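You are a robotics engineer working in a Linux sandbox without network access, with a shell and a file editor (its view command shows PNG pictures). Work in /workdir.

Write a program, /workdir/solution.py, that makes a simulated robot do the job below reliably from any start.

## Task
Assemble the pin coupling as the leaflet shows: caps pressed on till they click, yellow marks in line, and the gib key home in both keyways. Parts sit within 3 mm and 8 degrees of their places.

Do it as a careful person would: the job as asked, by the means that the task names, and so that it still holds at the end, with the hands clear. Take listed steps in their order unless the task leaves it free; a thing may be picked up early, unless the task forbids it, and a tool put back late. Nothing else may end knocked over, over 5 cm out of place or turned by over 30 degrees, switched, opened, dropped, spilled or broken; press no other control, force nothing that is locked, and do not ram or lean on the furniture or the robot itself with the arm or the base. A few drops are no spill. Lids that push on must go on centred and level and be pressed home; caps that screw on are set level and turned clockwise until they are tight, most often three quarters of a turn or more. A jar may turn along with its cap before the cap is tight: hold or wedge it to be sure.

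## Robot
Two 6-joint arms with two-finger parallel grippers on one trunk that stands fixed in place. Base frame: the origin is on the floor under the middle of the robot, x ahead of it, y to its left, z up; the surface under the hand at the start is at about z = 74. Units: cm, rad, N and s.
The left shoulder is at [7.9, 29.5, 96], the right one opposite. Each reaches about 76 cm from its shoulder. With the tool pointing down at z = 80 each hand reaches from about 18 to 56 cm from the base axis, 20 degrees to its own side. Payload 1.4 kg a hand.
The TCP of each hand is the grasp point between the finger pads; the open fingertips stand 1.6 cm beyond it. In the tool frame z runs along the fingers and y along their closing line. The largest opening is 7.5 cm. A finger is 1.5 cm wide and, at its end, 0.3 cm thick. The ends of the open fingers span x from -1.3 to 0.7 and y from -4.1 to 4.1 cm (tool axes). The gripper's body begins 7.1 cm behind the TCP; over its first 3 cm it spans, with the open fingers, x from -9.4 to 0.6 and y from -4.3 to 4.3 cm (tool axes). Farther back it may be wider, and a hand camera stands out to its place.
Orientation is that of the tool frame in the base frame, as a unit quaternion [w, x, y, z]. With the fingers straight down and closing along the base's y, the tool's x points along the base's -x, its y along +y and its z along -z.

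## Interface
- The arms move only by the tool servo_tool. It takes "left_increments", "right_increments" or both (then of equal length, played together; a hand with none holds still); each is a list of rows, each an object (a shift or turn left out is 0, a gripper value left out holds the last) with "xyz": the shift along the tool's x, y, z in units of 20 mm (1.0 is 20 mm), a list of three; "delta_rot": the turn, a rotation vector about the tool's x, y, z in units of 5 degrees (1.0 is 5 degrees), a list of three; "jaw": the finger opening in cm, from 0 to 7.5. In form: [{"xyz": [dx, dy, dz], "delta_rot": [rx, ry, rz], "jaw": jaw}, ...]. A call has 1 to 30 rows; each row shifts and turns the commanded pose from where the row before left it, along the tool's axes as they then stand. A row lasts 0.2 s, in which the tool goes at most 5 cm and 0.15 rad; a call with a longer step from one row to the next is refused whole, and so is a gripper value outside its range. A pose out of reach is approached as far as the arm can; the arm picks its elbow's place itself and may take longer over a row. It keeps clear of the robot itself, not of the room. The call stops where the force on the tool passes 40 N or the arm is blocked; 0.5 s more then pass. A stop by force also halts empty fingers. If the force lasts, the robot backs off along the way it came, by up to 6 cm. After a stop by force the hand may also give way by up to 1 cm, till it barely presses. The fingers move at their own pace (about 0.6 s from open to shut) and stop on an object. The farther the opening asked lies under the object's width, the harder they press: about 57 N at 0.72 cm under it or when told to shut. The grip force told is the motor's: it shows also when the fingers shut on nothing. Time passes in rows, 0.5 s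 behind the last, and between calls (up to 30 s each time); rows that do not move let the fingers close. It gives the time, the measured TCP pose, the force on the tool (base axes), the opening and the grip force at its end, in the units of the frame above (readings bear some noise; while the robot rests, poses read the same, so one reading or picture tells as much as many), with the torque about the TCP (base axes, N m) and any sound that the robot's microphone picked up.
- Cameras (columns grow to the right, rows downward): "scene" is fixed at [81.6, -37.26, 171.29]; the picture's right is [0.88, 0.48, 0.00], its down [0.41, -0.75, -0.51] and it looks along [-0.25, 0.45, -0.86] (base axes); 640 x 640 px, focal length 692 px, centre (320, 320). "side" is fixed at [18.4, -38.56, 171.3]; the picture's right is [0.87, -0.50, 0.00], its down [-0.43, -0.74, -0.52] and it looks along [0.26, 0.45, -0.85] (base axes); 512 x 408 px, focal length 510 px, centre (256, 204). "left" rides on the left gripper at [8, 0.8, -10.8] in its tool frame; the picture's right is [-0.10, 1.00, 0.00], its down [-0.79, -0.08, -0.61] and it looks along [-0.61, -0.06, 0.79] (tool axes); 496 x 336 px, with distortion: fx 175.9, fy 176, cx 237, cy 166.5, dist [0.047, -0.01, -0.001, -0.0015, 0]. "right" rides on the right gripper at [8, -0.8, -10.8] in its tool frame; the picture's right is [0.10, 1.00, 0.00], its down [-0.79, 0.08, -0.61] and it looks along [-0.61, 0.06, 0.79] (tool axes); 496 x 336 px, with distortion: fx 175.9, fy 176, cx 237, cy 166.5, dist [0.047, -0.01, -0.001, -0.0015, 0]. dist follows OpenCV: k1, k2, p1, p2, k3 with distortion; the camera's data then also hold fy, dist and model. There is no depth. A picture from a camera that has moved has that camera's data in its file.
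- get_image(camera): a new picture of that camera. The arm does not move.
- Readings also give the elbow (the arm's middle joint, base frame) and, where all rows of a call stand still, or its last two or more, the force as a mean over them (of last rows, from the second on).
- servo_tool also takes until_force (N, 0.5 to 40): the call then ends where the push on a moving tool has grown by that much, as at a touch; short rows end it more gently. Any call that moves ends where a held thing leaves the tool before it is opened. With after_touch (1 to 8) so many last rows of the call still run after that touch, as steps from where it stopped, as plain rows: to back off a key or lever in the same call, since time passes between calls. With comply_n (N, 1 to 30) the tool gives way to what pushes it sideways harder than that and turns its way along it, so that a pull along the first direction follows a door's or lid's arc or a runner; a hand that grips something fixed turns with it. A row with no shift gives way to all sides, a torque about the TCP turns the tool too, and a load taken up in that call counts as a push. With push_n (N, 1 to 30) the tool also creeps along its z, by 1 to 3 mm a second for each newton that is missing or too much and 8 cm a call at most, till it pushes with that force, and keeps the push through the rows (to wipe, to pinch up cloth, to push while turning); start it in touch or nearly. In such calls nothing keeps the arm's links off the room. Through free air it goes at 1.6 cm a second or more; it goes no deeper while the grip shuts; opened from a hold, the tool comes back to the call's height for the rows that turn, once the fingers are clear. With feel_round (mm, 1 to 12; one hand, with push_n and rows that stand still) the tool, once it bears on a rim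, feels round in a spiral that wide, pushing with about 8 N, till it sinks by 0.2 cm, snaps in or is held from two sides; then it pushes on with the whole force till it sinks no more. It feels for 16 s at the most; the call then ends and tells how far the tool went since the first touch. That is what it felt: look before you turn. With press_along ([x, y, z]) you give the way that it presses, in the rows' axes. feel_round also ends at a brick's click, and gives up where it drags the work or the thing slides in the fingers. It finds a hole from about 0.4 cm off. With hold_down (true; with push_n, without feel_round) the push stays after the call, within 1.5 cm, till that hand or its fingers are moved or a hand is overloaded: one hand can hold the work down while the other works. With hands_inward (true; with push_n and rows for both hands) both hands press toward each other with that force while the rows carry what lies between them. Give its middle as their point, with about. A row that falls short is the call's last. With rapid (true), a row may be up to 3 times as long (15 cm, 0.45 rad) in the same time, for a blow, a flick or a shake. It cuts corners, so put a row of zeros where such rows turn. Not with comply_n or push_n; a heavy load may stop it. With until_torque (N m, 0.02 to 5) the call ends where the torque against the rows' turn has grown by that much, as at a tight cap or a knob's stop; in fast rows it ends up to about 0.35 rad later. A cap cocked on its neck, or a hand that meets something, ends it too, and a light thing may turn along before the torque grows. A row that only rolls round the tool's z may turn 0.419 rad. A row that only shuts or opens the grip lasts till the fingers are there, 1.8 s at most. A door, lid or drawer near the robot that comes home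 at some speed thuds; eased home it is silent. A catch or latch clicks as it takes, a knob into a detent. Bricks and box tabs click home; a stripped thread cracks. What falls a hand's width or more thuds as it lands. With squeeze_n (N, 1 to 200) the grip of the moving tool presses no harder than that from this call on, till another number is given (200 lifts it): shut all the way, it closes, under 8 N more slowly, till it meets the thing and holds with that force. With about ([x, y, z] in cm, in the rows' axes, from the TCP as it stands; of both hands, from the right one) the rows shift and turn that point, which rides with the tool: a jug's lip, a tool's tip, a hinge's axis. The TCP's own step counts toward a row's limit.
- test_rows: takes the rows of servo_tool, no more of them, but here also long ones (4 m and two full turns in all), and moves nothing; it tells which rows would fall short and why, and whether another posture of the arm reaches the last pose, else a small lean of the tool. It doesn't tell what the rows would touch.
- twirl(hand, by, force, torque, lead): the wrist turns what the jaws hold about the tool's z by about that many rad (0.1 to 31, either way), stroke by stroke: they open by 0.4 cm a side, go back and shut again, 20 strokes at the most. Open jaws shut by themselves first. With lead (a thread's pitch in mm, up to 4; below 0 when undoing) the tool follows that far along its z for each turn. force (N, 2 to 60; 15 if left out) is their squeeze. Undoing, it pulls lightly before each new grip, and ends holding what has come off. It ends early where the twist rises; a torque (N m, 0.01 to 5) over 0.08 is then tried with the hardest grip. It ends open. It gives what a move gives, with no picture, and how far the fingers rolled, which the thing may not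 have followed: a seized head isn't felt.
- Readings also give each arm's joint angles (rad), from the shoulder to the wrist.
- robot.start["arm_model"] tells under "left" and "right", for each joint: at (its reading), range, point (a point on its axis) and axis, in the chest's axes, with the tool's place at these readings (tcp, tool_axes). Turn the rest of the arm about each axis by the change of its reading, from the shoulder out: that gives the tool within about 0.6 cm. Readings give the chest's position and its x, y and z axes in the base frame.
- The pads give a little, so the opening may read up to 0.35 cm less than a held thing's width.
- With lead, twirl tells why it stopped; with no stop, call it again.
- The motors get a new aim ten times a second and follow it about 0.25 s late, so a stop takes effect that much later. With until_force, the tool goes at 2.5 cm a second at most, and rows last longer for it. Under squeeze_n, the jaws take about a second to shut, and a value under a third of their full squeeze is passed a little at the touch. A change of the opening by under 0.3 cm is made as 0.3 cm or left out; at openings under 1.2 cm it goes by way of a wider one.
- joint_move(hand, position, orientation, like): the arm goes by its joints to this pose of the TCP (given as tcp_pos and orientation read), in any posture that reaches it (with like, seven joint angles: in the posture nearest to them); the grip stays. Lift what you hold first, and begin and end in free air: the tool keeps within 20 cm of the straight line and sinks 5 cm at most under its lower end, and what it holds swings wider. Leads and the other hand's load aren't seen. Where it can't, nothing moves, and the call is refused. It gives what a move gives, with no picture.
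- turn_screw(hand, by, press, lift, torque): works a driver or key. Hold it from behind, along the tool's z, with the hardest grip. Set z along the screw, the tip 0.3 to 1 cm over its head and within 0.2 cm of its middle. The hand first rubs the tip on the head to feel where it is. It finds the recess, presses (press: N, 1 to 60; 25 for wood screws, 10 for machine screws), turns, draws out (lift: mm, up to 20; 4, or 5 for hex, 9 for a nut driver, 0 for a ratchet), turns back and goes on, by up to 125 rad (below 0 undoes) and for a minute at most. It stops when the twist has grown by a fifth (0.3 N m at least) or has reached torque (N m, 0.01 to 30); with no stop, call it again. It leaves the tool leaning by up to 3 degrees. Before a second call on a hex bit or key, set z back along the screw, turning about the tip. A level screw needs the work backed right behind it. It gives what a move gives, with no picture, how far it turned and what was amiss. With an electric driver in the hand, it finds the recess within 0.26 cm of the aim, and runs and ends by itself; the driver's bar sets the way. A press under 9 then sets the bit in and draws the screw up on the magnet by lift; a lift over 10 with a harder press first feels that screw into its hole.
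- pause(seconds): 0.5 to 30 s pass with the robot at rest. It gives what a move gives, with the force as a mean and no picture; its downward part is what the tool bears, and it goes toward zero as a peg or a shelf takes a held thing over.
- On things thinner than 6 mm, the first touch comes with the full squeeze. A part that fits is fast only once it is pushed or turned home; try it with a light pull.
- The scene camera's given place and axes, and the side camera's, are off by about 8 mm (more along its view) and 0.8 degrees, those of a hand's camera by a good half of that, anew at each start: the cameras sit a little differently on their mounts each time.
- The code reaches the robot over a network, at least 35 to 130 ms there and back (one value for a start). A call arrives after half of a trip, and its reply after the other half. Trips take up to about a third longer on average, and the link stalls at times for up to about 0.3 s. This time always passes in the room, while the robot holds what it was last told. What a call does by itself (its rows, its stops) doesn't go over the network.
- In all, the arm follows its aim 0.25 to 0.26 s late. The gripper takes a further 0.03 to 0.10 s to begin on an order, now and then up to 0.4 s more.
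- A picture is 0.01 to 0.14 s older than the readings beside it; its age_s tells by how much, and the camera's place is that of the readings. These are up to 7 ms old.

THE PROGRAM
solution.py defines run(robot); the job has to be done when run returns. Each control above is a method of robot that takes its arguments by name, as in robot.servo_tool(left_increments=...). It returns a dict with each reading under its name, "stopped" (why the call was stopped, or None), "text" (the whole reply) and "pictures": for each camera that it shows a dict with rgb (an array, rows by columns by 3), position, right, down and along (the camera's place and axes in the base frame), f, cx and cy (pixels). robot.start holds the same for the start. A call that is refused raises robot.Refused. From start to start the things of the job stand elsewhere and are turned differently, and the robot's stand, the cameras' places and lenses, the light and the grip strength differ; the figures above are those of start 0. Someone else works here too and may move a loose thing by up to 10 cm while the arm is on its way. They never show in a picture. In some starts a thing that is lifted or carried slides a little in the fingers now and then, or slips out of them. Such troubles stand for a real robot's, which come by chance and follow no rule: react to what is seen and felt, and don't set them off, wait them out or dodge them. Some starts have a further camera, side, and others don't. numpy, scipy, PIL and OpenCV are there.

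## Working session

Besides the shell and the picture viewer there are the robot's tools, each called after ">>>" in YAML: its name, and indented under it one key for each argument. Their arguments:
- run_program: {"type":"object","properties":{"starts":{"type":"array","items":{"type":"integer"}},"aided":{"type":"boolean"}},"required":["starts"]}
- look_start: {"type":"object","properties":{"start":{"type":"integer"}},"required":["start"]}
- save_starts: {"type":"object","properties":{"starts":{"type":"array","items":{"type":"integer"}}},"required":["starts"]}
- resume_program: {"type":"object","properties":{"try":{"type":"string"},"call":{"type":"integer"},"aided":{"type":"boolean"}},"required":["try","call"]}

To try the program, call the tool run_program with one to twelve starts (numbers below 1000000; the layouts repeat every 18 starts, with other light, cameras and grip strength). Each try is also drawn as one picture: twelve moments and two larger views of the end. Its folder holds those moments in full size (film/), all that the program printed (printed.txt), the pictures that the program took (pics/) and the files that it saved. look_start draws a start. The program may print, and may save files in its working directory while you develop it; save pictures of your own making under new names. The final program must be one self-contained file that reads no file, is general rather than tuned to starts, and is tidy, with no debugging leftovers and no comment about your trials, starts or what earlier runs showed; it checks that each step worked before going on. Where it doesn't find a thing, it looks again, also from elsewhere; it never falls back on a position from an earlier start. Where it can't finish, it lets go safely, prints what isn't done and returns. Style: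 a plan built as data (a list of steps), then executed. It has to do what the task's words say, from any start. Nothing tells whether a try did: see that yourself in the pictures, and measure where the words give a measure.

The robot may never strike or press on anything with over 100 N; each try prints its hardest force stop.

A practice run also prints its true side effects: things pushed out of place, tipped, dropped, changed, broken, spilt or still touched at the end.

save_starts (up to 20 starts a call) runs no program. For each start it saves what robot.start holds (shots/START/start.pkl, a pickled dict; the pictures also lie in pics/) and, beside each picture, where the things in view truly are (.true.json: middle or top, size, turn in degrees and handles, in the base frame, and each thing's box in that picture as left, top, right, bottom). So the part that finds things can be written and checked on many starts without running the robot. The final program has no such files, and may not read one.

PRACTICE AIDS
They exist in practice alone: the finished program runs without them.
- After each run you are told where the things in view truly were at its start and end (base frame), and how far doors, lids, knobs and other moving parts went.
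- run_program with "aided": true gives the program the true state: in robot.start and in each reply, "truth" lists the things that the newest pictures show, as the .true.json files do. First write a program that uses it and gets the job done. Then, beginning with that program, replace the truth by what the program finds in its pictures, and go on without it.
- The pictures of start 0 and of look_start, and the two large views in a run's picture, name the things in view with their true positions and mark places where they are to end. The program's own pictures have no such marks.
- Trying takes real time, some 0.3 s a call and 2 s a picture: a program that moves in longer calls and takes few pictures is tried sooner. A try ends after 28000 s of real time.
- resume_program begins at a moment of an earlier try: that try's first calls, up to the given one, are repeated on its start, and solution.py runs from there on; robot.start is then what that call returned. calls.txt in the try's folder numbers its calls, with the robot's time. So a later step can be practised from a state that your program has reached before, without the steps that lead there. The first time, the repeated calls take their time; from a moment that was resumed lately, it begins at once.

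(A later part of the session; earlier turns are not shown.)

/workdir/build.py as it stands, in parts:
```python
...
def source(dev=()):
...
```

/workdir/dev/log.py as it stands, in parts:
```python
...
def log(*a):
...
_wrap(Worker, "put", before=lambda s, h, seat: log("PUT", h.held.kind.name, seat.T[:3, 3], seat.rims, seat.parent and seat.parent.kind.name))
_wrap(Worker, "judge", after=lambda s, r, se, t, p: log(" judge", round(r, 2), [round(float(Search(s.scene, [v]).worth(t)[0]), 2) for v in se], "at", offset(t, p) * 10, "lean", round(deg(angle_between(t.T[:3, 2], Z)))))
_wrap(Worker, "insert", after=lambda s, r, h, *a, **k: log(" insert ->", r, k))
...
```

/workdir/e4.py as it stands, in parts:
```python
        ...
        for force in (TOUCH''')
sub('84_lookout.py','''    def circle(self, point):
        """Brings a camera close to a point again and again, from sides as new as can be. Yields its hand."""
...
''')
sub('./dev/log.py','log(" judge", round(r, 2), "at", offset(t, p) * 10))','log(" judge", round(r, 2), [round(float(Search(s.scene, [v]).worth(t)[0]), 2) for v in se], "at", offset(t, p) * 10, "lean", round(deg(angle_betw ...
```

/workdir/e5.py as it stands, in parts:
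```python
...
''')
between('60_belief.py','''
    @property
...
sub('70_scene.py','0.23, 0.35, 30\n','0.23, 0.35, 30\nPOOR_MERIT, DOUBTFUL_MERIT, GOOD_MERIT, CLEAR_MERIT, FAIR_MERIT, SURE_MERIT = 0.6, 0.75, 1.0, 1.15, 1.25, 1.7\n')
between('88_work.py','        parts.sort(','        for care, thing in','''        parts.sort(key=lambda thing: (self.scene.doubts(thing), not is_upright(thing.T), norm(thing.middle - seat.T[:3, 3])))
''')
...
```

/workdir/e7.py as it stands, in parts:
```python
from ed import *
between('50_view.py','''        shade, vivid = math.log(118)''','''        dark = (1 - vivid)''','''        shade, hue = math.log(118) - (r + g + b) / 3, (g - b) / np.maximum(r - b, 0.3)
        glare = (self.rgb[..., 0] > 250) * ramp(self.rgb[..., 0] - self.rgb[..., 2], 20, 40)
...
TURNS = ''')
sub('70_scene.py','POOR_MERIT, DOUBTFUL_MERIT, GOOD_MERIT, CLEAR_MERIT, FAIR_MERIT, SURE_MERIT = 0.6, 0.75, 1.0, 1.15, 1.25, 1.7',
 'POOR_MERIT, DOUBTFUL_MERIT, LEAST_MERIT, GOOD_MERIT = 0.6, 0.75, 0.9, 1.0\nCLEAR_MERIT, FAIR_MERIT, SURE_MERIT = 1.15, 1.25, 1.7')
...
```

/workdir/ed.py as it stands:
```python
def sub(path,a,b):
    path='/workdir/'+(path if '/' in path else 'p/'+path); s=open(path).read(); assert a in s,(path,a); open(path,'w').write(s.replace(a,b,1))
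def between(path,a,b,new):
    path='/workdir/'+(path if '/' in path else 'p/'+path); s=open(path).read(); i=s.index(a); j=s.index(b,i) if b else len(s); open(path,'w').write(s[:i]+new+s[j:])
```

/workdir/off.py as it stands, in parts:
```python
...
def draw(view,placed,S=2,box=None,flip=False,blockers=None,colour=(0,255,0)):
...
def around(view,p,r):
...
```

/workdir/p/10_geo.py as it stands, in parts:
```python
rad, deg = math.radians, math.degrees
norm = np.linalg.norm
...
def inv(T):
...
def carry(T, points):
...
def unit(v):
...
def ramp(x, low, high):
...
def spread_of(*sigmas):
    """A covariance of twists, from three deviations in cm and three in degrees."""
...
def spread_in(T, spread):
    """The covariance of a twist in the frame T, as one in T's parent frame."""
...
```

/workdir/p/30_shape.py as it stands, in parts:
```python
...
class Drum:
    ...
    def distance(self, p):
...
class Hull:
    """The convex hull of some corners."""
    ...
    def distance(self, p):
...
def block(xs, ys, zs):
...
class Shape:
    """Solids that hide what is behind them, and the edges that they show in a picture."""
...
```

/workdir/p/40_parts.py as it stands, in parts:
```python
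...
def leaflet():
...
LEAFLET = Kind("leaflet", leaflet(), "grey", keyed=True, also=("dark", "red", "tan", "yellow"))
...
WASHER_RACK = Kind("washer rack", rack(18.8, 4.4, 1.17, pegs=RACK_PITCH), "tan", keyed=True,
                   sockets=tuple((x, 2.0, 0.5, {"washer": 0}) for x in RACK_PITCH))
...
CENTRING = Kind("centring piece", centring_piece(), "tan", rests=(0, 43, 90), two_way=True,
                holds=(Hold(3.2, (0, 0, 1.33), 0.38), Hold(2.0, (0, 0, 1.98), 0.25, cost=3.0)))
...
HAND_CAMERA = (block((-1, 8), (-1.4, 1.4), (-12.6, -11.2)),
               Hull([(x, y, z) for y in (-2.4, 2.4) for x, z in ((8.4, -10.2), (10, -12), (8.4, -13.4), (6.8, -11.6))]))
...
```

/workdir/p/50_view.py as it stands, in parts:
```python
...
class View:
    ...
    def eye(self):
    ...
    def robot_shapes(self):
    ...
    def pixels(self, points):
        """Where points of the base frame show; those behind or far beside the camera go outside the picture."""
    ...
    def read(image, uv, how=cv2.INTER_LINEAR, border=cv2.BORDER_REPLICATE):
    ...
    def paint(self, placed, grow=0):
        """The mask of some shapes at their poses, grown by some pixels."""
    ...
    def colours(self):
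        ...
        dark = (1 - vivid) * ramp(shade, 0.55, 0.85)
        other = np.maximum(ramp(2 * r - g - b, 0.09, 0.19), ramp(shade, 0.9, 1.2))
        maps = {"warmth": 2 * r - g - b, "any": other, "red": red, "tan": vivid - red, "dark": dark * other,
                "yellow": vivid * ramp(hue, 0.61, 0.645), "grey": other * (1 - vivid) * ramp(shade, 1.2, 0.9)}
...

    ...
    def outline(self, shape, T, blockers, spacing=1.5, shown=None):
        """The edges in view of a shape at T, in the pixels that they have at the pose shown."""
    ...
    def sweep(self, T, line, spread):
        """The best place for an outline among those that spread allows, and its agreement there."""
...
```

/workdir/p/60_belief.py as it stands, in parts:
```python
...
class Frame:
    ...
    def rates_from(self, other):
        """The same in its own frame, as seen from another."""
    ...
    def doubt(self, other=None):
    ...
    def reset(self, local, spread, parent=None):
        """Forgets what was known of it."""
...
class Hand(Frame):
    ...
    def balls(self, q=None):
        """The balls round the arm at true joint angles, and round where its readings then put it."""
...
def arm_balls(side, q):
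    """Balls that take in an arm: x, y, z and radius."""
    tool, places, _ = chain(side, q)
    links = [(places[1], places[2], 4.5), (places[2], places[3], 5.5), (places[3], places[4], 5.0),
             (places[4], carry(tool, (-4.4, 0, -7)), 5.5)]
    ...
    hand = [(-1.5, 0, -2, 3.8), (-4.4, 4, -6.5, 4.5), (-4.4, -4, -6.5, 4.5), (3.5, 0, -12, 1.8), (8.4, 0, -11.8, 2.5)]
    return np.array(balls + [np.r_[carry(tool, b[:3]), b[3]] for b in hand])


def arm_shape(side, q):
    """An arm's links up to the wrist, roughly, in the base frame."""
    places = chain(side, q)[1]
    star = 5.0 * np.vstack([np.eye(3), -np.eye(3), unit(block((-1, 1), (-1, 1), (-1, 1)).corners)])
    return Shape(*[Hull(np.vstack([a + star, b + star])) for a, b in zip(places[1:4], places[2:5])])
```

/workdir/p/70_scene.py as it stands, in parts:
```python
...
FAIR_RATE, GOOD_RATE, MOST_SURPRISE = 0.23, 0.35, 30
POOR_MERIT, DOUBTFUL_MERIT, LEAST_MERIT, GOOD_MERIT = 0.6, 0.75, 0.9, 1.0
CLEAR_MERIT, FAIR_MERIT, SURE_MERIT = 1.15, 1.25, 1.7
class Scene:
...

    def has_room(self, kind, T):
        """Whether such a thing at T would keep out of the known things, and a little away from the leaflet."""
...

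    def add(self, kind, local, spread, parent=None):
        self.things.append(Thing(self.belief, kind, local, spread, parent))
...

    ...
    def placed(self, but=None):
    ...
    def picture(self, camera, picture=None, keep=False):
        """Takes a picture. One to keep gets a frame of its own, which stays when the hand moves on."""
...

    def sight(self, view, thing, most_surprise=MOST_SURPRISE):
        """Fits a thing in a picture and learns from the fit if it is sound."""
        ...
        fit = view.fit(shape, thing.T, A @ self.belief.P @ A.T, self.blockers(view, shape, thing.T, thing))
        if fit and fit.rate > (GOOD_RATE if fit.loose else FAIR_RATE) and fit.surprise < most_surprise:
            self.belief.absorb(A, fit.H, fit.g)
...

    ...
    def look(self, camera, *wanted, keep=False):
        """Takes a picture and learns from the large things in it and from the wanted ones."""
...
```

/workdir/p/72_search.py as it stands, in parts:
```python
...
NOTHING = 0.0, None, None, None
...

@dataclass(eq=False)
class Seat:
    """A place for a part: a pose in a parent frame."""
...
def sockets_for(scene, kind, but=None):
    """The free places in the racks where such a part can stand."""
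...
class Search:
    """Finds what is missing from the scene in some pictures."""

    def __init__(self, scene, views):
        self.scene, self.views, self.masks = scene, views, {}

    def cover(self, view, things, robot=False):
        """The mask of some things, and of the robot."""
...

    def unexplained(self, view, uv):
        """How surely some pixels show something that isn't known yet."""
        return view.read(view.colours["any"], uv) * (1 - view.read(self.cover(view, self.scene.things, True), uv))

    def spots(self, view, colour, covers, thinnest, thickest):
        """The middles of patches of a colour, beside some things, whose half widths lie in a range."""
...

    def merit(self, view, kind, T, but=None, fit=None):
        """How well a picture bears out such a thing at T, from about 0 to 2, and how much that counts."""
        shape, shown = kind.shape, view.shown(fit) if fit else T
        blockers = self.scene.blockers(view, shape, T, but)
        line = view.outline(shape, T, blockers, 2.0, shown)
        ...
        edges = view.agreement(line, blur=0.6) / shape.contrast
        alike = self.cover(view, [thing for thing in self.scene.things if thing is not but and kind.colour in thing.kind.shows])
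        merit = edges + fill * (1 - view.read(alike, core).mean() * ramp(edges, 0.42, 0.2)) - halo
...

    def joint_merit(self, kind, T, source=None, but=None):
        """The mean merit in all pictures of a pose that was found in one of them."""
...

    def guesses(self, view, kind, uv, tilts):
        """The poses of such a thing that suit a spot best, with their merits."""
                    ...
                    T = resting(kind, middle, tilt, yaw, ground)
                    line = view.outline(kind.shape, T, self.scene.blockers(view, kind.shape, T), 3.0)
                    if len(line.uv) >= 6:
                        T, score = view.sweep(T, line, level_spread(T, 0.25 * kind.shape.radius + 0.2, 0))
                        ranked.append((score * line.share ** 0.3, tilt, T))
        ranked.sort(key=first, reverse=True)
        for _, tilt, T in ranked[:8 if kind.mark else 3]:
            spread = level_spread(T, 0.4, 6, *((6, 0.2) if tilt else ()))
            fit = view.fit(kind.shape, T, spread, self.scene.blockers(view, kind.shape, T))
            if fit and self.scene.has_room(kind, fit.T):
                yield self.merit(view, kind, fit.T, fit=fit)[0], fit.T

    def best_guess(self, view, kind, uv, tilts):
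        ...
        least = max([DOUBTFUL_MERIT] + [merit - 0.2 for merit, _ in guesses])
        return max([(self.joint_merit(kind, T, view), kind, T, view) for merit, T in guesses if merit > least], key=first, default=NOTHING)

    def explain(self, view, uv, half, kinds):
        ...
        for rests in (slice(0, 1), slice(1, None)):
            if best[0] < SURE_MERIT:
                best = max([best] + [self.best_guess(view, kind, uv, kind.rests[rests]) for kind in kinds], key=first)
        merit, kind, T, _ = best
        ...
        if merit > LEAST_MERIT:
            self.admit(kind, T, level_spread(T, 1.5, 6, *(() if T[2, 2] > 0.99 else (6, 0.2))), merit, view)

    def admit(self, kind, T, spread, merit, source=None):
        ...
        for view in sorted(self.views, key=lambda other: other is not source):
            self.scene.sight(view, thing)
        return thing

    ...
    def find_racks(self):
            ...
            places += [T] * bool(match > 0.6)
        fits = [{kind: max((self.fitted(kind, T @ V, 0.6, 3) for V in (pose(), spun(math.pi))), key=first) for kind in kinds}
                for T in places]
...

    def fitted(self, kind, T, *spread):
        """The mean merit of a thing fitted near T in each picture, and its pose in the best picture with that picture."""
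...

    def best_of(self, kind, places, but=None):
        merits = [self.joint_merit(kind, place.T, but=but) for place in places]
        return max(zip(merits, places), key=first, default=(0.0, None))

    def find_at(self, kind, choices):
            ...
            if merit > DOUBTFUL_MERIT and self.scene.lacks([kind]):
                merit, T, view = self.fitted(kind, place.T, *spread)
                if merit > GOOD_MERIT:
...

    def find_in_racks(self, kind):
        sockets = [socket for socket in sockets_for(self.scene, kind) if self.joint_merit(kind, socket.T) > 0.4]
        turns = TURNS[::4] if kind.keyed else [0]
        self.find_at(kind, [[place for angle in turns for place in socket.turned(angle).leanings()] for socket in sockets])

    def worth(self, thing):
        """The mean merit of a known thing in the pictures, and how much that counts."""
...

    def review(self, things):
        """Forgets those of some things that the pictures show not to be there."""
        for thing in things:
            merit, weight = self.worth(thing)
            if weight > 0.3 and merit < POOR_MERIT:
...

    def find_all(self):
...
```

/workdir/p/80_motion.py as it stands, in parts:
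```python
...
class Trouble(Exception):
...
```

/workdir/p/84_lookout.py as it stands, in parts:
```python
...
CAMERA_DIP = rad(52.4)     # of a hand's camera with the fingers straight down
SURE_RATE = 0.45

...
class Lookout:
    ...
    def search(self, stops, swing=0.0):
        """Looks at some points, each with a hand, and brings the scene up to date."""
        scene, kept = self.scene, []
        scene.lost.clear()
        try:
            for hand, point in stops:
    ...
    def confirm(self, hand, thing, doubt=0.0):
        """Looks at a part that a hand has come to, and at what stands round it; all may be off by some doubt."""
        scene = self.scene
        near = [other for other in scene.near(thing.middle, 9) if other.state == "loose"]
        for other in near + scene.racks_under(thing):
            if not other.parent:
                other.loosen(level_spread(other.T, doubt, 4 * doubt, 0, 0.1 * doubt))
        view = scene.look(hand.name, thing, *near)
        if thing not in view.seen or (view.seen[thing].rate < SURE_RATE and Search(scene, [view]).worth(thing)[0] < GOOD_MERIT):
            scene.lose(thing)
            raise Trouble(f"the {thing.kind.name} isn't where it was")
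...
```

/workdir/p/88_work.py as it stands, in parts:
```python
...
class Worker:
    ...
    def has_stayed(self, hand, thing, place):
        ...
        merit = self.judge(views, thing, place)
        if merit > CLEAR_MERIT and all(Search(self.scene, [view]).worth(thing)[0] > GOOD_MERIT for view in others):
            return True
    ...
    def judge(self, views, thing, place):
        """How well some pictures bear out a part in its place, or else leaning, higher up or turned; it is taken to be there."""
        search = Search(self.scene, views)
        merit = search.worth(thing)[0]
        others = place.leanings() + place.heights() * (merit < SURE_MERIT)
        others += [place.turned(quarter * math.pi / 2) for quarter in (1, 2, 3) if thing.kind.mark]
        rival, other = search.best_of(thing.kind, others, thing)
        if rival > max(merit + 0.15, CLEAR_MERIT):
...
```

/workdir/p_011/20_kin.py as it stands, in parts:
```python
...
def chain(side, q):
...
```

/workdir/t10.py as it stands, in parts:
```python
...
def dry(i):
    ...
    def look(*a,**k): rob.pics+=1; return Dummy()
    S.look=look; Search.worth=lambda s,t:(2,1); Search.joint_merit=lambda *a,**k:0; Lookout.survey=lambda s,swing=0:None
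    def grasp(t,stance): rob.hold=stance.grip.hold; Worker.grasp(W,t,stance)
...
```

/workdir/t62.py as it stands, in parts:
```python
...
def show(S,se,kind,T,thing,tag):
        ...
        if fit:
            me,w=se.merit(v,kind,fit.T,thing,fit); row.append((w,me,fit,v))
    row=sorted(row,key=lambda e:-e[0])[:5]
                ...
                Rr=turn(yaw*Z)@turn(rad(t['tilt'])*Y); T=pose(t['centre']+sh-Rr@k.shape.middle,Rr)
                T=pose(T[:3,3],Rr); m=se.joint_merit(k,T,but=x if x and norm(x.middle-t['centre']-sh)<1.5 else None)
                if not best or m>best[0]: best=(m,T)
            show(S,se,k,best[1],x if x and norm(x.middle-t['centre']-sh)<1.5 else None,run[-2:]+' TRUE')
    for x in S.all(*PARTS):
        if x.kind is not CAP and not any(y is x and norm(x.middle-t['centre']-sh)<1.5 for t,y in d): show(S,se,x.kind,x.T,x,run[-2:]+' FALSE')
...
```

```bash
cd /workdir && python3 - <<'E'
import re,glob,numpy as np,collections
d=collections.defaultdict(list)
for f in sorted(glob.glob('runs/011_*/log.txt')):
    k=None;n=0
    for l in open(f):
        m=re.search(r'PICK (\D+) \[.*\] (lying)?',l)
        if m: k=m[1]+(m[2] or ''); n=0
        m=re.search(r'confirm .* rate ([\d.]+)',l)
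        if m and n<2: d[k,n].append(float(m[1])); n+=1
for k in sorted(d,key=str): print(k,len(d[k]),np.round(np.percentile(d[k],[0,10,25,50,100]),2))
E
for r in 64 66 61; do echo $r; grep -n -A12 "STEP centring" runs/011_start$r/log.txt | cut -c1-170 | head -9; done; for r in 55 58; do echo $r;  grep -A8 "PICK pin.*lying" runs/011_start$r/log.txt | cut -c1-170 | head -24; done
```

```text
('buffer', 0) 89 [0.52 0.68 0.71 0.75 0.93]
('buffer', 1) 89 [0.5  0.67 0.7  0.75 0.92]
('bufferlying', 0) 1 [0.71 0.71 0.71 0.71 0.71]
('bufferlying', 1) 1 [0.68 0.68 0.68 0.68 0.68]
('cap', 0) 46 [0.75 0.82 0.83 0.87 0.94]
('cap', 1) 46 [0.74 0.8  0.82 0.84 0.93]
('centring piece', 0) 12 [0.43 0.66 0.72 0.74 0.83]
('centring piece', 1) 12 [0.52 0.63 0.7  0.74 0.84]
('centring piecelying', 0) 2 [0.7  0.71 0.72 0.74 0.79]
('centring piecelying', 1) 2 [0.73 0.74 0.74 0.76 0.78]
('gib key', 0) 22 [0.26 0.31 0.41 0.5  0.7 ]
('gib key', 1) 21 [0.25 0.33 0.45 0.52 0.79]
('pin', 0) 52 [0.35 0.4  0.44 0.49 0.58]
('pin', 1) 50 [0.28 0.36 0.44 0.47 0.59]
('shaft', 0) 16 [0.43 0.5  0.58 0.65 0.81]
('shaft', 1) 16 [0.48 0.54 0.57 0.64 0.83]
('upper half', 0) 14 [0.66 0.68 0.78 0.8  0.84]
('upper half', 1) 14 [0.62 0.67 0.76 0.79 0.83]
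('washer', 0) 44 [0.34 0.5  0.58 0.62 0.72]
('washer', 1) 41 [0.39 0.54 0.61 0.66 0.77]
64
2:[25 32s] STEP centring piece
3-[25 32s] PICK centring piece [60.8  19.44 74.62] lying left tilt 40 head 57 open 3.4 cost 5.1
4-[27 48s]   confirm [60.81 19.42 74.59] rate 0.79 sur 0.6 sig [0.48 0.36 1.11]
5-[29 50s]   confirm [60.82 19.42 74.57] rate 0.78 sur 0.5 sig [0.42 0.28 0.94]
6-[34 54s]    STOP {'squeeze_n': 200} None F [3.5 0.  0.9] [] {'left_mean force': [3.69, -1.97, 1.19], 'right_mean force': [0.4, -0.35, -0.23]}
7-[35 56s]    STOP {} None F [ 0.2  1.5 -0.6] [] {'left_mean force': [0.23, -0.25, 0.14], 'right_mean force': [0.52, -0.16, -0.39]}
8-[36 58s]    forget centring piece [60.85 19.46 74.54]
9-[36 58s]    TROUBLE the fingers missed the centring piece
10-[44 72s] SEARCHED [('lower ', [51, -2], 1.7), ('upper ', [64, -16], 1.8), ('leafle', [73, 7], 1.7), ('key ra', [63, 23], 1.8), ('pin ra', [38, 26], 1.9), ('washer', [4
66
2:[24 28s] STEP centring piece
3-[24 28s] PICK centring piece [52.44 11.37 74.  ]  left tilt 33 head -90 open 4.6 cost 0.8
4-[26 44s]   confirm [52.24 11.36 74.03] rate 0.43 sur 0.7 sig [0.22 0.91 0.59]
5-[28 45s]   confirm [52.23 11.39 74.05] rate 0.52 sur 0.6 sig [0.18 0.82 0.51]
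6-[33 49s]    STOP {'squeeze_n': 200} None F [-1.   0.6  0.9] [] {'left_mean force': [0.65, 0.05, 1.34], 'right_mean force': [-0.06, -0.03, -0.12]}
7-[33 49s]  picked w 3.06 F 50.2 grip err mm/deg [-1.89 -0.    1.66  0.    0.17  0.65]
8-[35 51s] PUT centring piece [50.61  4.32 78.54] (0.6,) lower half
9-[37 58s]   watch from [  0.31 -29.75  17.36] left tilt 33 head -31
10-[39 58s]   obs off [-4.62 -3.55 29.17] lean 0.5  sig [0.73 0.17 0.38] low:0.81/2 cen:0.45/0 | low:0.73/3
61
2:[25 34s] STEP centring piece
3-[25 34s] PICK centring piece [65.83 23.71 73.98]  left tilt 40 head 0 open 4.6 cost 0.9
4-[27 51s]   confirm [65.93 23.64 73.94] rate 0.72 sur 1.2 sig [1.08 0.19 0.58]
5-[29 53s]   confirm [66.01 23.64 73.92] rate 0.7 sur 0.8 sig [0.91 0.16 0.44]
6-[36 59s]    STOP {'squeeze_n': 200} None F [-1.7  0.1  0.8] [] {'left_mean force': [-0.48, 0.07, 0.7], 'right_mean force': [0.36, -0.11, -0.07]}
7-[36 59s]  picked w 3.07 F 54.6 grip err mm/deg [-0.79  0.   -0.11 -0.   -0.19  0.44]
8-[39 61s] PUT centring piece [ 49.86 -11.84  78.56] (0.6,) lower half
9-[41 68s]   watch from [ -7.18 -29.28  17.35] left tilt 40 head -46
10-[43 68s]   obs off [ 1.8  -1.59 30.83] lean 0.7  sig [0.33 0.14 0.16] low:0.82/5 cen:0.68/0 | low:0.83/1 cen:0.55/2
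55
58
```

```bash
cd /workdir && python3 - <<'E'
exec(open('/workdir/t57.py').read().split("if __name__")[0])
S,views,truth=rebuild('runs/011_start64',0); se=Search(S,views); se.find_all()
v=views[0]; r=S.all(WASHER_RACK)[0]
ims=[draw(v,S.placed()+v.robot_shapes(),640,around(v,r.middle,14))]
S,views,truth=rebuild('runs/011_start59',0); v=views[0]
im=draw(v,[],1); m=v.paint(v.robot_shapes(),0); im[m&~cv2.erode(m.astype(np.uint8),np.ones((3,3))).astype(bool)]=(0,255,0); ims.append(im)
sheet(ims,'/workdir/v/a.png',2)
E
```

```text
(no output)
```

View /workdir/v/a.png

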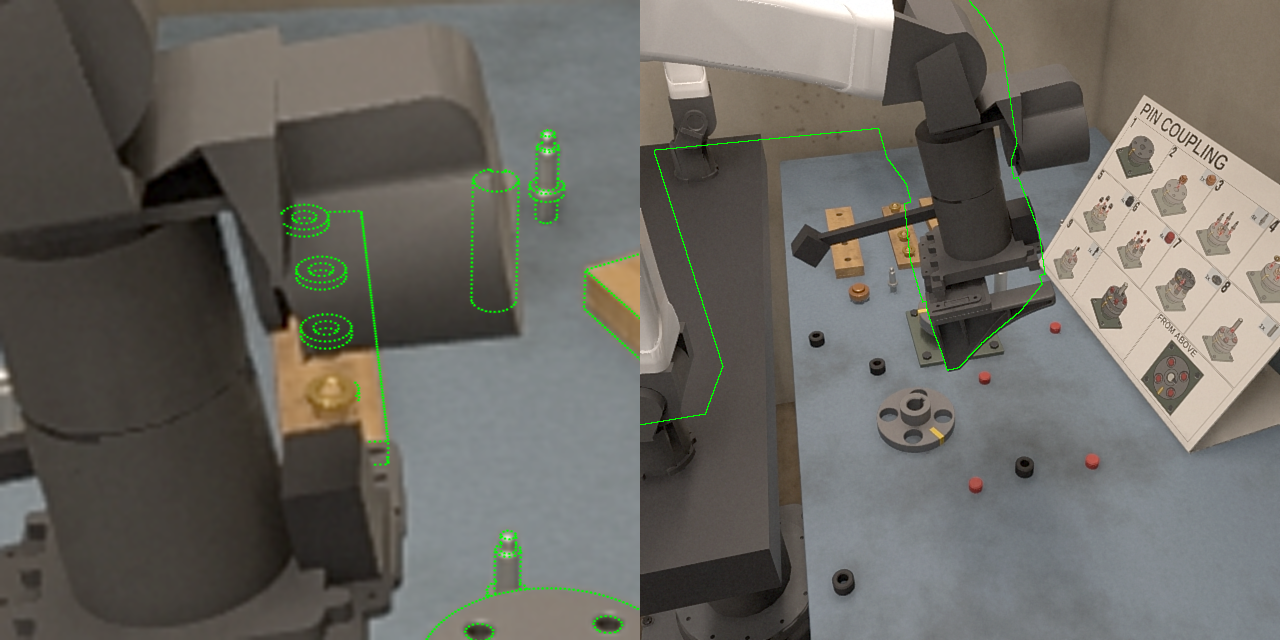

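```bash
cd /workdir && cat > e8.py <<'E'
from ed import *
import re
between('60_belief.py','def arm_shape(side, q):','','''def arm_shape(side, q):
    """An arm's links, the motor on its wrist and its camera, roughly, in the base frame."""
    tool, places, axes = chain(side, q)
    star = np.vstack([np.eye(3), -np.eye(3), unit(block((-1, 1), (-1, 1), (-1, 1)).corners)])
    links = [(a, b, 5.0) for a, b in zip(places[1:4], places[2:5])] + [(places[4], places[4] + WRIST_MOTOR * axes[4], 4.5)]
    return Shape(*[Hull(np.vstack([a + r * star, b + r * star])) for a, b, r in links],
                 *[Hull(carry(tool, solid.corners)) for solid in HAND_CAMERA])
''')
sub('60_belief.py','''    tool, places, _ = chain(side, q)
    links = [(places[1]''','''    tool, places, axes = chain(side, q)
    links = [(places[1]''')
sub('60_belief.py','''    return np.array(balls + [np.r_[carry''','''    balls.append(np.r_[places[4] + WRIST_MOTOR * axes[4], 3.5])
    return np.array(balls + [np.r_[carry''')
sub('20_kin.py','''LOW = ''','''WRIST_MOTOR = 7.0     # how far it stands out along the fifth joint's axis
LOW = ''')
# sight with its own spread
between('70_scene.py','    def sight(self','        if fit and fit.rate > (GOOD','''    def sight(self, view, thing, spread=None):
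        """Fits a thing in a picture, within its doubt or a smaller spread, and learns from the fit if it is sound."""
        shape, A = thing.kind.shape, thing.rates_from(view.frame)
        fit = view.fit(shape, thing.T, A @ self.belief.P @ A.T if spread is None else spread, self.blockers(view, shape, thing.T, thing))
''')
sub('70_scene.py','fit.surprise < most_surprise','fit.surprise < MOST_SURPRISE')
between('70_scene.py','    def has_room(','    def add(','')
f='/workdir/p/72_search.py'; s=open(f).read()
def r(a,b,n=1):
    global s
    assert s.count(a)>=1,a
    s=s.replace(a,b) if n==0 else s.replace(a,b,n)
r('''    """Finds what is missing from the scene in some pictures."""

    def __init__(self, scene, views):
        self.scene, self.views, self.masks = scene, views, {}
''','''    """Finds what is missing from the scene in some pictures. A thing that is in question counts as missing."""

    def __init__(self, scene, views, in_question=None):
        self.scene, self.views, self.thing, self.masks = scene, views, in_question, {}

    @property
    def known(self):
        return [thing for thing in self.scene.things if thing is not self.thing]

    def blockers(self, view, kind, T):
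        return self.scene.blockers(view, kind.shape, T, self.thing)

    def has_room(self, kind, T):
        """Whether such a thing at T would keep out of the known things, and a little away from the leaflet."""
        return all(thing.kind.shape.distance(carry(inv(thing.T) @ T, kind.shape.core)).min() > (1.2 if thing.kind is LEAFLET else -0.3)
                   for thing in self.known)
''')
r('self.cover(view, self.scene.things, True), uv))\n\n    def spots','self.cover(view, self.scene.things, True), uv))\n\n    def spots')
r('def merit(self, view, kind, T, but=None, fit=None)','def merit(self, view, kind, T, fit=None)')
r('blockers = self.scene.blockers(view, shape, T, but)','blockers = self.blockers(view, kind, T)')
r('[thing for thing in self.scene.things if thing is not but and kind.colour in thing.kind.shows]','[thing for thing in self.known if kind.colour in thing.kind.shows]')
i,j=s.index('    def joint_merit('),s.index('    def guesses(')
s=s[:i]+'''    def joint_merit(self, kind, T):
        """The mean merit of a pose in all pictures."""
        merits = []
        for view in self.views:
            line = view.outline(kind.shape, T, self.blockers(view, kind, T), 2.5)
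            at = view.sweep(T, line, spread_of(0.12, 0.12, 0.12, 0, 0, 0))[0] if len(line.uv) >= 8 else None
            merits.append((0.0, 0.0) if at is None else self.merit(view, kind, at))
        merits, weights = np.array(merits).T
        return merits @ weights / (weights.sum() + 0.03)

    def fitted(self, kind, T, spread, source=None):
        """The mean merit of a thing fitted near T in each picture, and its pose in the best picture with that picture.
        If T was found in one of them, the other cameras may be off from that one."""
        found = [(0.03, 0.0, T, None)]
        for view in self.views:
            apart = 2 * spread_in(inv(T) @ source.frame.T, source.frame.doubt(view.frame)) if source else 0
            fit = view.fit(kind.shape, T, spread + apart, self.blockers(view, kind, T))
            if fit:
                merit, weight = self.merit(view, kind, fit.T, fit)
                found.append((weight, merit, fit.T, view))
        weights, merits = np.array([entry[:2] for entry in found]).T
        return merits @ weights / weights.sum(), *found[np.argmax(weights * merits)][2:]

'''+s[j:]
i,j=s.rindex('    def fitted('),s.index('    def best_of(')
s=s[:i]+s[j:]
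r('self.scene.blockers(view, kind.shape, T)','self.blockers(view, kind, T)',0)
r('self.scene.has_room(','self.has_room(')
r('fit.T, fit=fit)[0]','fit.T, fit)[0]')
r('''        return max([(self.joint_merit(kind, T, view), kind, T, view) for merit, T in guesses if merit > least], key=first, default=NOTHING)''',
'''        return max([(self.fitted(kind, T, spread_of(0.1, 0.1, 0.1, 1, 1, 1), view)[0], kind, T, view)
                    for merit, T in guesses if merit > least], key=first, default=NOTHING)''')
r('''            if best[0] < SURE_MERIT:
                best''','''            if best[0] < SURE_MERIT or best[1] is CENTRING:
                best''')
r('''level_spread(T, 1.5, 6, *(() if T[2, 2] > 0.99 else (6, 0.2))), merit, view)''','''resting_spread(T, 1.5), merit, view)''')
r('''            spread = level_spread(T, 0.4, 6, *((6, 0.2) if tilt else ()))
            fit = view.fit(kind.shape, T, spread, self''','''            fit = view.fit(kind.shape, T, resting_spread(T, 0.4), self''')
r('ranked.append((score * line.share ** 0.3, tilt, T))','ranked.append((score * line.share ** 0.3, T))')
r('for _, tilt, T in ranked','for _, T in ranked')
r('''@dataclass(eq=False)
class Seat''','''def resting_spread(T, shift):
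    return level_spread(T, shift, 6) if T[2, 2] > 0.99 else level_spread(T, shift, 6, 6, 0.2)


@dataclass(eq=False)
class Seat''')
r('''            self.scene.sight(view, thing)
        return thing''','''            self.scene.sight(view, thing, resting_spread(T, 0.1) if view is source else None)
        return thing''')
r('(self.fitted(kind, T @ V, 0.6, 3) for V','(self.fitted(kind, T @ V, level_spread(T, 0.6, 3)) for V')
r('''    def best_of(self, kind, places, but=None):
        merits = [self.joint_merit(kind, place.T, but=but) for place in places]
        return max(zip(merits, places), key=first, default=(0.0, None))''','''    def best_of(self, kind, places):
        return max([(self.joint_merit(kind, place.T), place) for place in places], key=first, default=(0.0, None))''')
r('self.fitted(kind, place.T, *spread)','self.fitted(kind, place.T, level_spread(place.T, *spread))')
r('''        sockets = [socket for socket in sockets_for(self.scene, kind) if self.joint_merit(kind, socket.T) > 0.4]
''','''        sockets = [socket for socket in sockets_for(self.scene, kind) if not socket.lean or self.joint_merit(kind, socket.T) > 0.35]
''')
i,j=s.index('    def worth('),s.index('    def review(')
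s=s[:i]+'''    def worth(self):
        """The mean merit in the pictures of the thing in question, and how much that counts."""
        thing = self.thing
        merits, weights = np.array([self.merit(view, thing.kind, thing.T, view.seen.get(thing)) for view in self.views]).T
        return merits @ weights / (weights.sum() + 1e-6), weights.sum()

    def rests_otherwise(self):
        """Whether the one picture shows the thing in question at another tilt; if so, it is taken to rest like that."""
        thing, (view,) = self.thing, self.views
        merit, _, T, _ = self.best_guess(view, thing.kind, view.pixels(thing.middle), thing.kind.rests)
        if merit < self.worth()[0] + 0.15 or abs(T[:3, 2] @ thing.T[:3, 2]) > math.cos(rad(15)):
            return False
        thing.reset(T, resting_spread(T, 1.5))
        self.scene.sight(view, thing, resting_spread(T, 0.1))
        return True

'''+s[j:]
r('merit, weight = self.worth(thing)','merit, weight = Search(self.scene, self.views, thing).worth()')
open(f,'w').write(s)
sub('84_lookout.py','''        if thing not in view.seen or (view.seen[thing].rate < SURE_RATE and Search(scene, [view]).worth(thing)[0] < GOOD_MERIT):
''','''        search, rate = Search(scene, [view], thing), view.seen[thing].rate if thing in view.seen else 0.0
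        if doubt and rate < SURE_RATE and not thing.depth and search.rests_otherwise():
            raise Trouble(f"the {thing.kind.name} rests otherwise than it seemed")
        if not rate or (rate < SURE_RATE and search.worth()[0] < GOOD_MERIT):
''')
sub('84_lookout.py','SURE_RATE = 0.45','SURE_RATE = 0.55')
sub('84_lookout.py','''        scene, kept = self.scene, []
        scene.lost.clear()
''','''        scene = self.scene
        kept = [scene.look(name, keep=True) for name in scene.hands if scene.lost]
        scene.lost.clear()
''')
sub('88_work.py','Search(self.scene, [view]).worth(thing)[0]','Search(self.scene, [view], thing).worth()[0]')
sub('88_work.py','''        search = Search(self.scene, views)
        merit = search.worth(thing)[0]''','''        search = Search(self.scene, views, thing)
        merit = search.worth()[0]''')
sub('88_work.py','search.best_of(thing.kind, others, thing)','search.best_of(thing.kind, others)')
sub('./dev/log.py','Search(s.scene, [v]).worth(t)[0]','Search(s.scene, [v], t).worth()[0]')
sub('./t10.py','Search.worth=lambda s,t:(2,1)','Search.worth=lambda s:(2,1)')
E
python3 e8.py && python3 - <<'E'
exec(open('/workdir/t57.py').read().split("if __name__")[0])
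ims=[]
for r in (64,59,57):
    S,views,truth=rebuild(f'runs/011_start{r}',0); v=views[0]
    im=draw(v,[],1); m=v.paint(v.robot_shapes(),0); im[m&~cv2.erode(m.astype(np.uint8),np.ones((3,3))).astype(bool)]=(0,255,0); ims.append(im)
sheet(ims,'/workdir/v/a.png',3)
E
```

```text
(no output)
```

View /workdir/v/a.png

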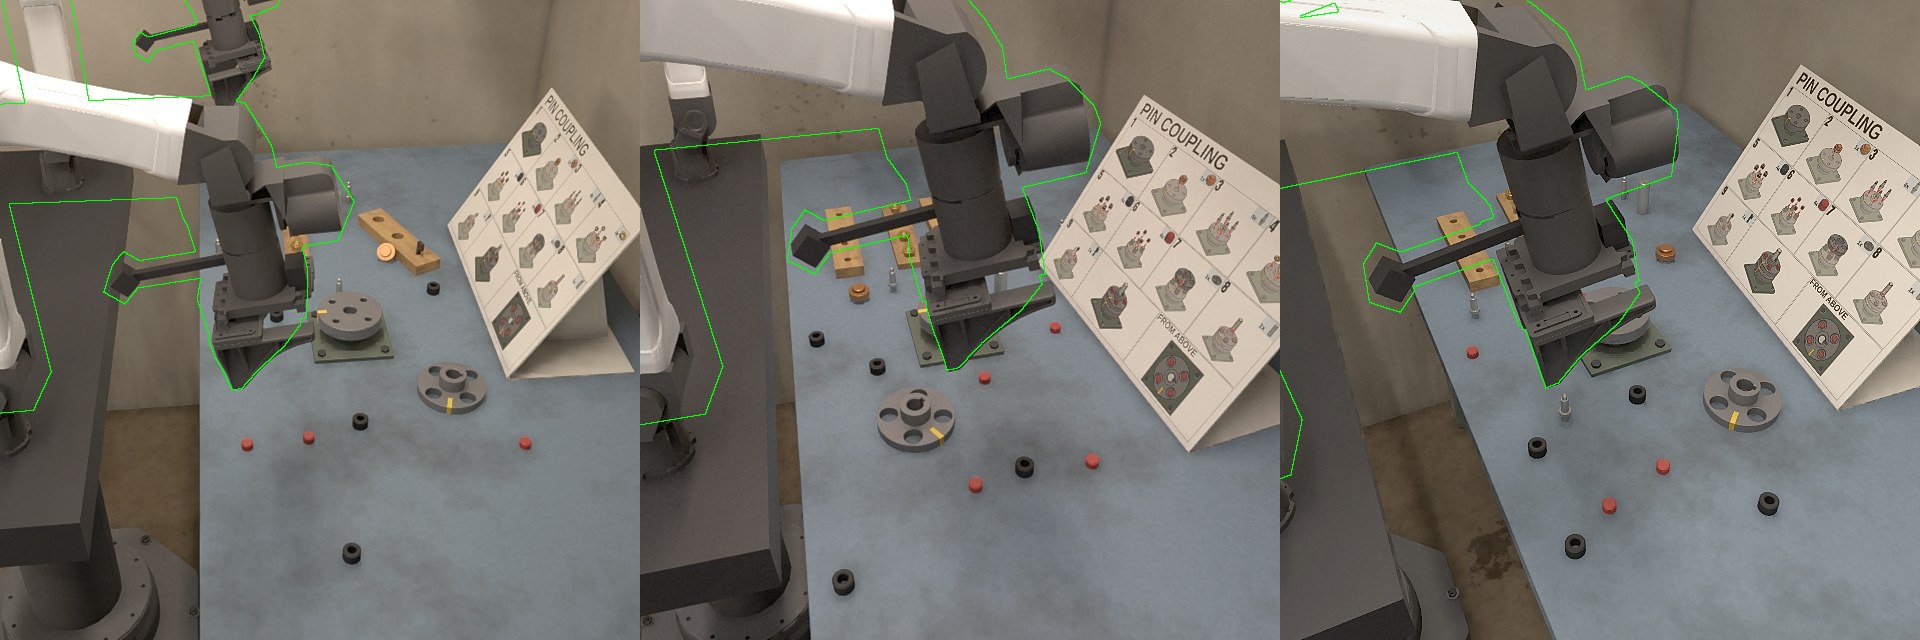

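```bash
cd /workdir && (timeout 560 python3 t57.py 011_start{54,55,57,58,61,62} > /tmp/d1.txt 2>&1 &) ; timeout 560 python3 t57.py 011_start{59,60,64,66,68,69}; sleep 15; cat /tmp/d1.txt
```

```text
011_start59 12 60 s worst 0.18 lack {'gib key': 1} ['no gib key'] low [('pin', 1.19), ('pin', 1.15)]
011_start60 12 43 s worst 0.97 lack {} [] low [('gib key', 0.82), ('pin', 1.19)]
011_start64 12 19 s worst 0.19 lack {} ['yaw gib key -5'] low []
011_start66 12 15 s worst 0.55 lack {} [] low [('gib key', 1.28)]
011_start68 12 14 s worst 0.18 lack {} [] low []
011_start69 12 54 s worst 0.53 lack {'pin': 1} ['miss pin [32.87 10.62 76.2 ] tilt 0', 'tilt centring piece 43 vs 0', 'yaw gib key -12'] low [('gib key', 1.28), ('pin', 1.07)]
011_start54 12 14 s worst 0.53 lack {} [] low []
011_start55 12 33 s worst 0.26 lack {} ['yaw gib key 6'] low [('pin', 1.23), ('pin', 1.1)]
011_start57 12 14 s worst 0.20 lack {} ['yaw gib key 6'] low [('pin', 1.3)]
011_start58 12 35 s worst 0.97 lack {} ['tilt pin 100 vs 75'] low [('pin', 1.08)]
011_start61 12 23 s worst 0.45 lack {} ['tilt centring piece 33 vs 0', 'yaw gib key -15'] low [('gib key', 1.23)]
011_start62 12 23 s worst 0.27 lack {} ['yaw gib key -23'] low []
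```

```bash
cd /workdir && python3 - <<'E'
from ed import *
s=open('t62.py').read()
s=s.replace("me,w=se.merit(v,kind,fit.T,thing,fit)","me,w=Search(S,[v],thing).merit(v,kind,fit.T,fit)").replace("m=se.joint_merit(k,T,but=x if x and norm(x.middle-t['centre']-sh)<1.5 else None)","m=Search(S,views,x if x and norm(x.middle-t['centre']-sh)<1.5 else None).joint_merit(k,T)")
s=s.replace("run[-2:]+' TRUE')","run[-2:]+' TRUE')\n            if x and norm(x.middle-t['centre']-sh)<1.5: show(S,se,k,x.T,x,run[-2:]+' FOUND')")
open('t62.py','w').write(s)
E
(OUT=b python3 t62.py 011_start69 > /tmp/d1.txt 2>&1 &); python3 t62.py 011_start61 011_start58; sleep 5; cat /tmp/d1.txt; python3 -c "
from PIL import Image;import numpy as np
Image.fromarray(np.vstack([np.array(Image.open(f'/workdir/v/{x}.png')) for x in 'ab'])).save('/workdir/v/a.png')"
```

```text
61 TRUE centring piece [65.9  24.24 74.  ] [('left', 1.3, 1.86, 0.81), ('left', 0.8, 1.82, 0.79), ('left', 0.6, 1.69, 0.66), ('side', 0.6, 1.22, 0.66), ('left', 0.4, 1.64, 0.63)]
61 FOUND centring piece [66.72 24.22 74.02] [('left', 1.3, 1.85, 0.8), ('left', 0.8, 1.87, 0.82), ('left', 0.6, 1.81, 0.76), ('side', 0.6, 1.11, 0.7), ('left', 0.4, 1.84, 0.81)]
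58 TRUE pin [41.04  7.25 74.42] [('right', 1.3, 1.01, 0.08), ('scene', 0.9, 1.14, 0.21), ('left', 0.9, 1.16, 0.13), ('left', 0.8, 1.14, 0.16), ('right', 0.4, 1.4, 0.42)]
58 FOUND pin [41.74  8.2  75.15] [('right', 1.2, 1.02, 0.18), ('left', 0.8, 1.13, 0.25), ('left', 0.8, 1.25, 0.43), ('scene', 0.7, 0.82, 0.03), ('right', 0.2, 1.12, 0.17)]
69 TRUE pin [33.16 10.22 73.95] [('right', 1.7, 1.76, 0.78), ('left', 1.7, 1.57, 0.58), ('right', 0.9, 1.61, 0.6), ('side', 0.8, 1.46, 0.44)]
69 TRUE centring piece [32.16 30.62 74.  ] [('scene', 0.8, 1.82, 0.8), ('right', 0.8, 1.79, 0.78), ('side', 0.6, 1.61, 0.63), ('left', 0.0, 0.0, 0.89), ('right', 0.0, 0.0, 0.65)]
69 FOUND centring piece [32.18 31.86 74.53] [('scene', 0.8, 1.86, 0.83), ('right', 0.8, 1.84, 0.81), ('side', 0.5, 1.83, 0.81), ('left', 0.0, 0.0, 0.67)]
```

View /workdir/v/a.png

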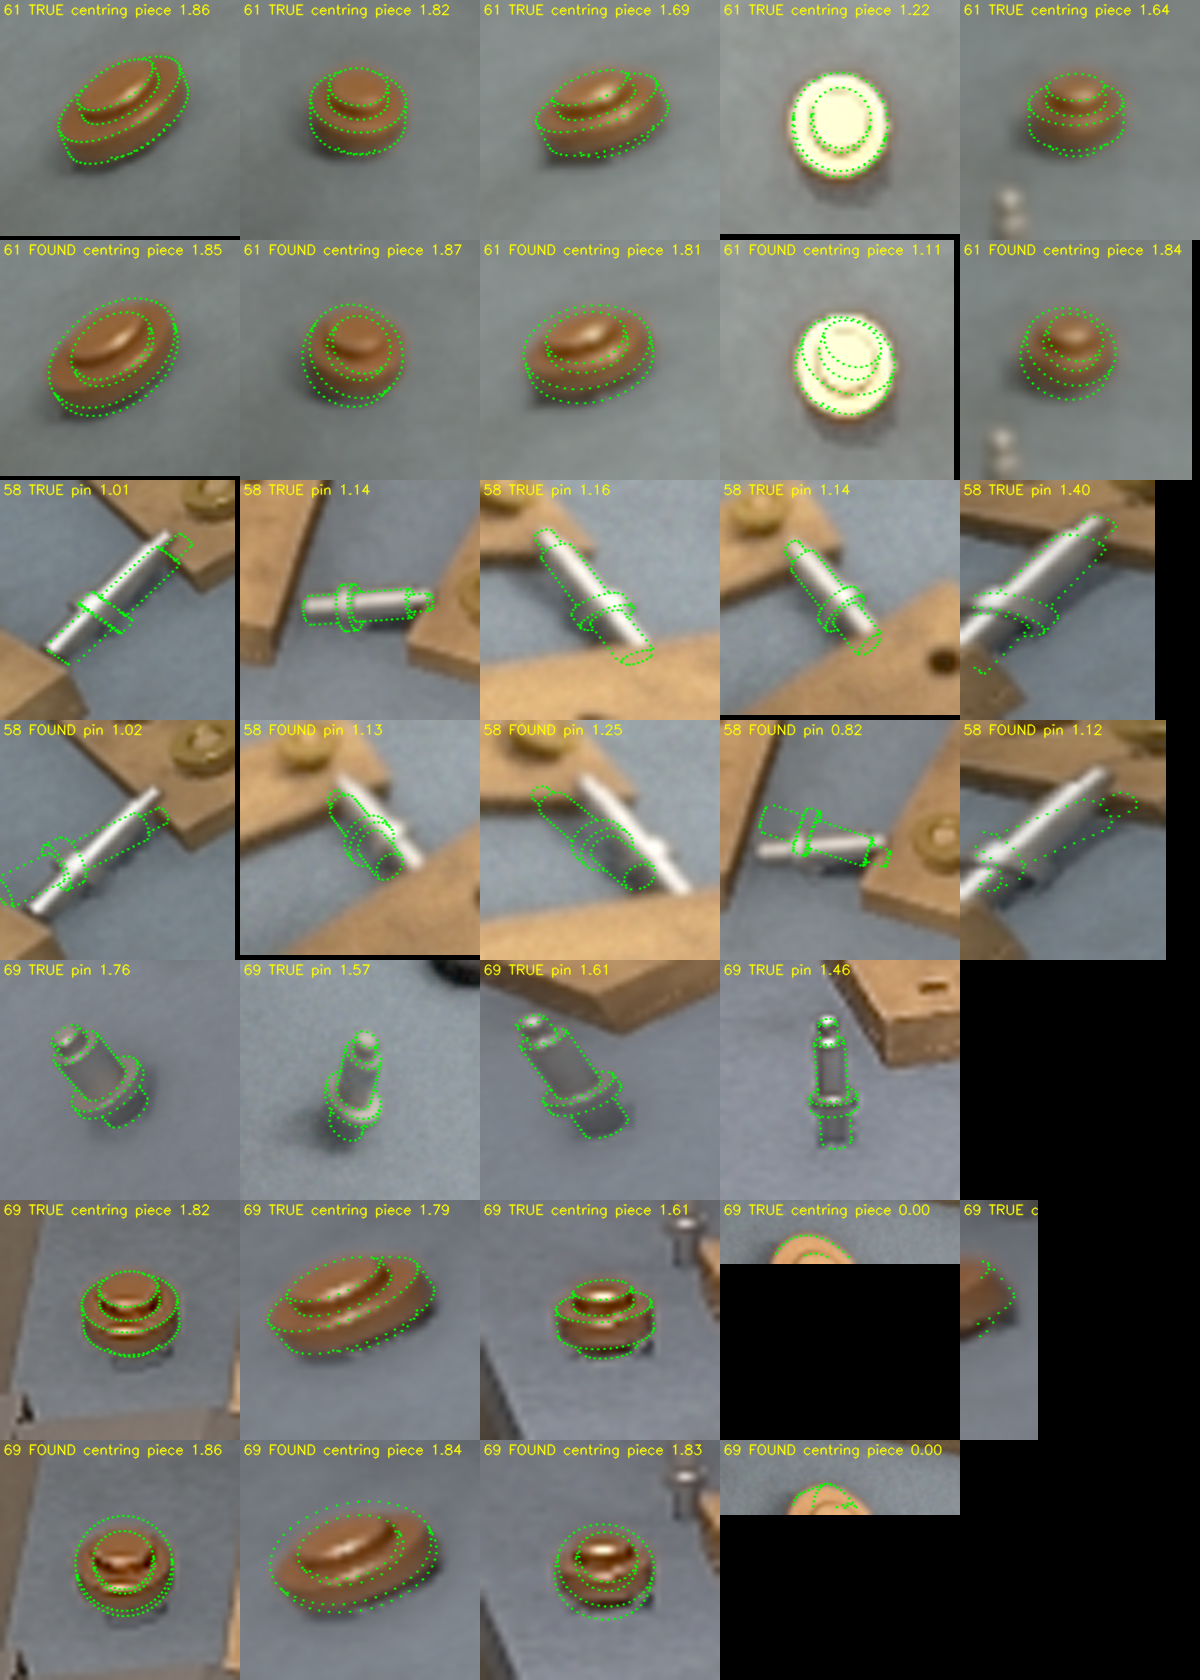

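```bash
cd /workdir && for r in 55 58; do echo $r;  sed -n '/STEP pin 4/,/STEP washer 1/p' runs/011_start$r/log.txt | grep -v "mean force" | cut -c1-190 | head -40; done; grep -l "PICK pin.*lying" runs/*/log.txt
```

```text
55
58
[132 146s] STEP pin 4
[157 176s]    forget shaft [47.73  6.45 74.71]
[157 176s] SEARCHED [('lower ', [51, -11], 1.6), ('upper ', [47, -39], 1.7), ('leafle', [73, -16], 1.7), ('key ra', [57, 20], 1.9), ('pin ra', [38, 14], 1.9), ('washer', [48, 15], 2.0), ('wa
[181 213s] SEARCHED [('lower ', [51, -11], 1.6), ('upper ', [47, -39], 1.7), ('leafle', [73, -16], 1.7), ('key ra', [57, 20], 1.9), ('pin ra', [38, 14], 1.9), ('washer', [48, 15], 2.0), ('wa
[205 248s] SEARCHED [('lower ', [51, -11], 1.6), ('upper ', [47, -39], 1.6), ('leafle', [73, -16], 1.7), ('key ra', [57, 20], 1.9), ('pin ra', [38, 14], 2.0), ('washer', [48, 15], 2.0), ('wa
[205 248s] FAILED pin 4 no pin can be found or reached
[205 248s] STEP washer 1
```

```bash
cd /workdir && cat > e9.py <<'E'
from ed import *
sub('50_view.py','''        other = np.maximum(ramp(2 * r - g - b, 0.09, 0.19), ramp(shade, 0.9, 1.2))
        maps = {"warmth": 2 * r - g - b,''','''        warmth = 2 * r - g - b
        other = np.maximum(ramp(warmth, 0.09, 0.19), ramp(shade, 0.9, 1.2))
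        streak = cv2.morphologyEx(cv2.GaussianBlur(warmth, (0, 0), 1.4), cv2.MORPH_TOPHAT, np.ones((15, 15)))
        maps = {"warmth": warmth, "steel": np.maximum(other, ramp(streak, 0.06, 0.12)) * (1 - vivid) * ramp(shade, 1.2, 0.9),
               ''')
E
python3 e9.py; python3 - <<'E'
exec(open('/workdir/t57.py').read().split("if __name__")[0])
ims=[]
for r,i in ((69,(1,6,7)),(59,(0,6,7)),(55,(0,4,7))):
    S,views,truth=rebuild(f'runs/011_start{r}',0)
    for k in i:
        v=views[k]; c=v.colours; im=np.dstack([c['grey'],c['steel'],c['steel']])*200+v.rgb*.2
        ims.append(cv2.resize(im.astype(np.uint8),(496,336)))
sheet(ims,'/workdir/v/a.png',3)
E
```

```text
(no output)
```

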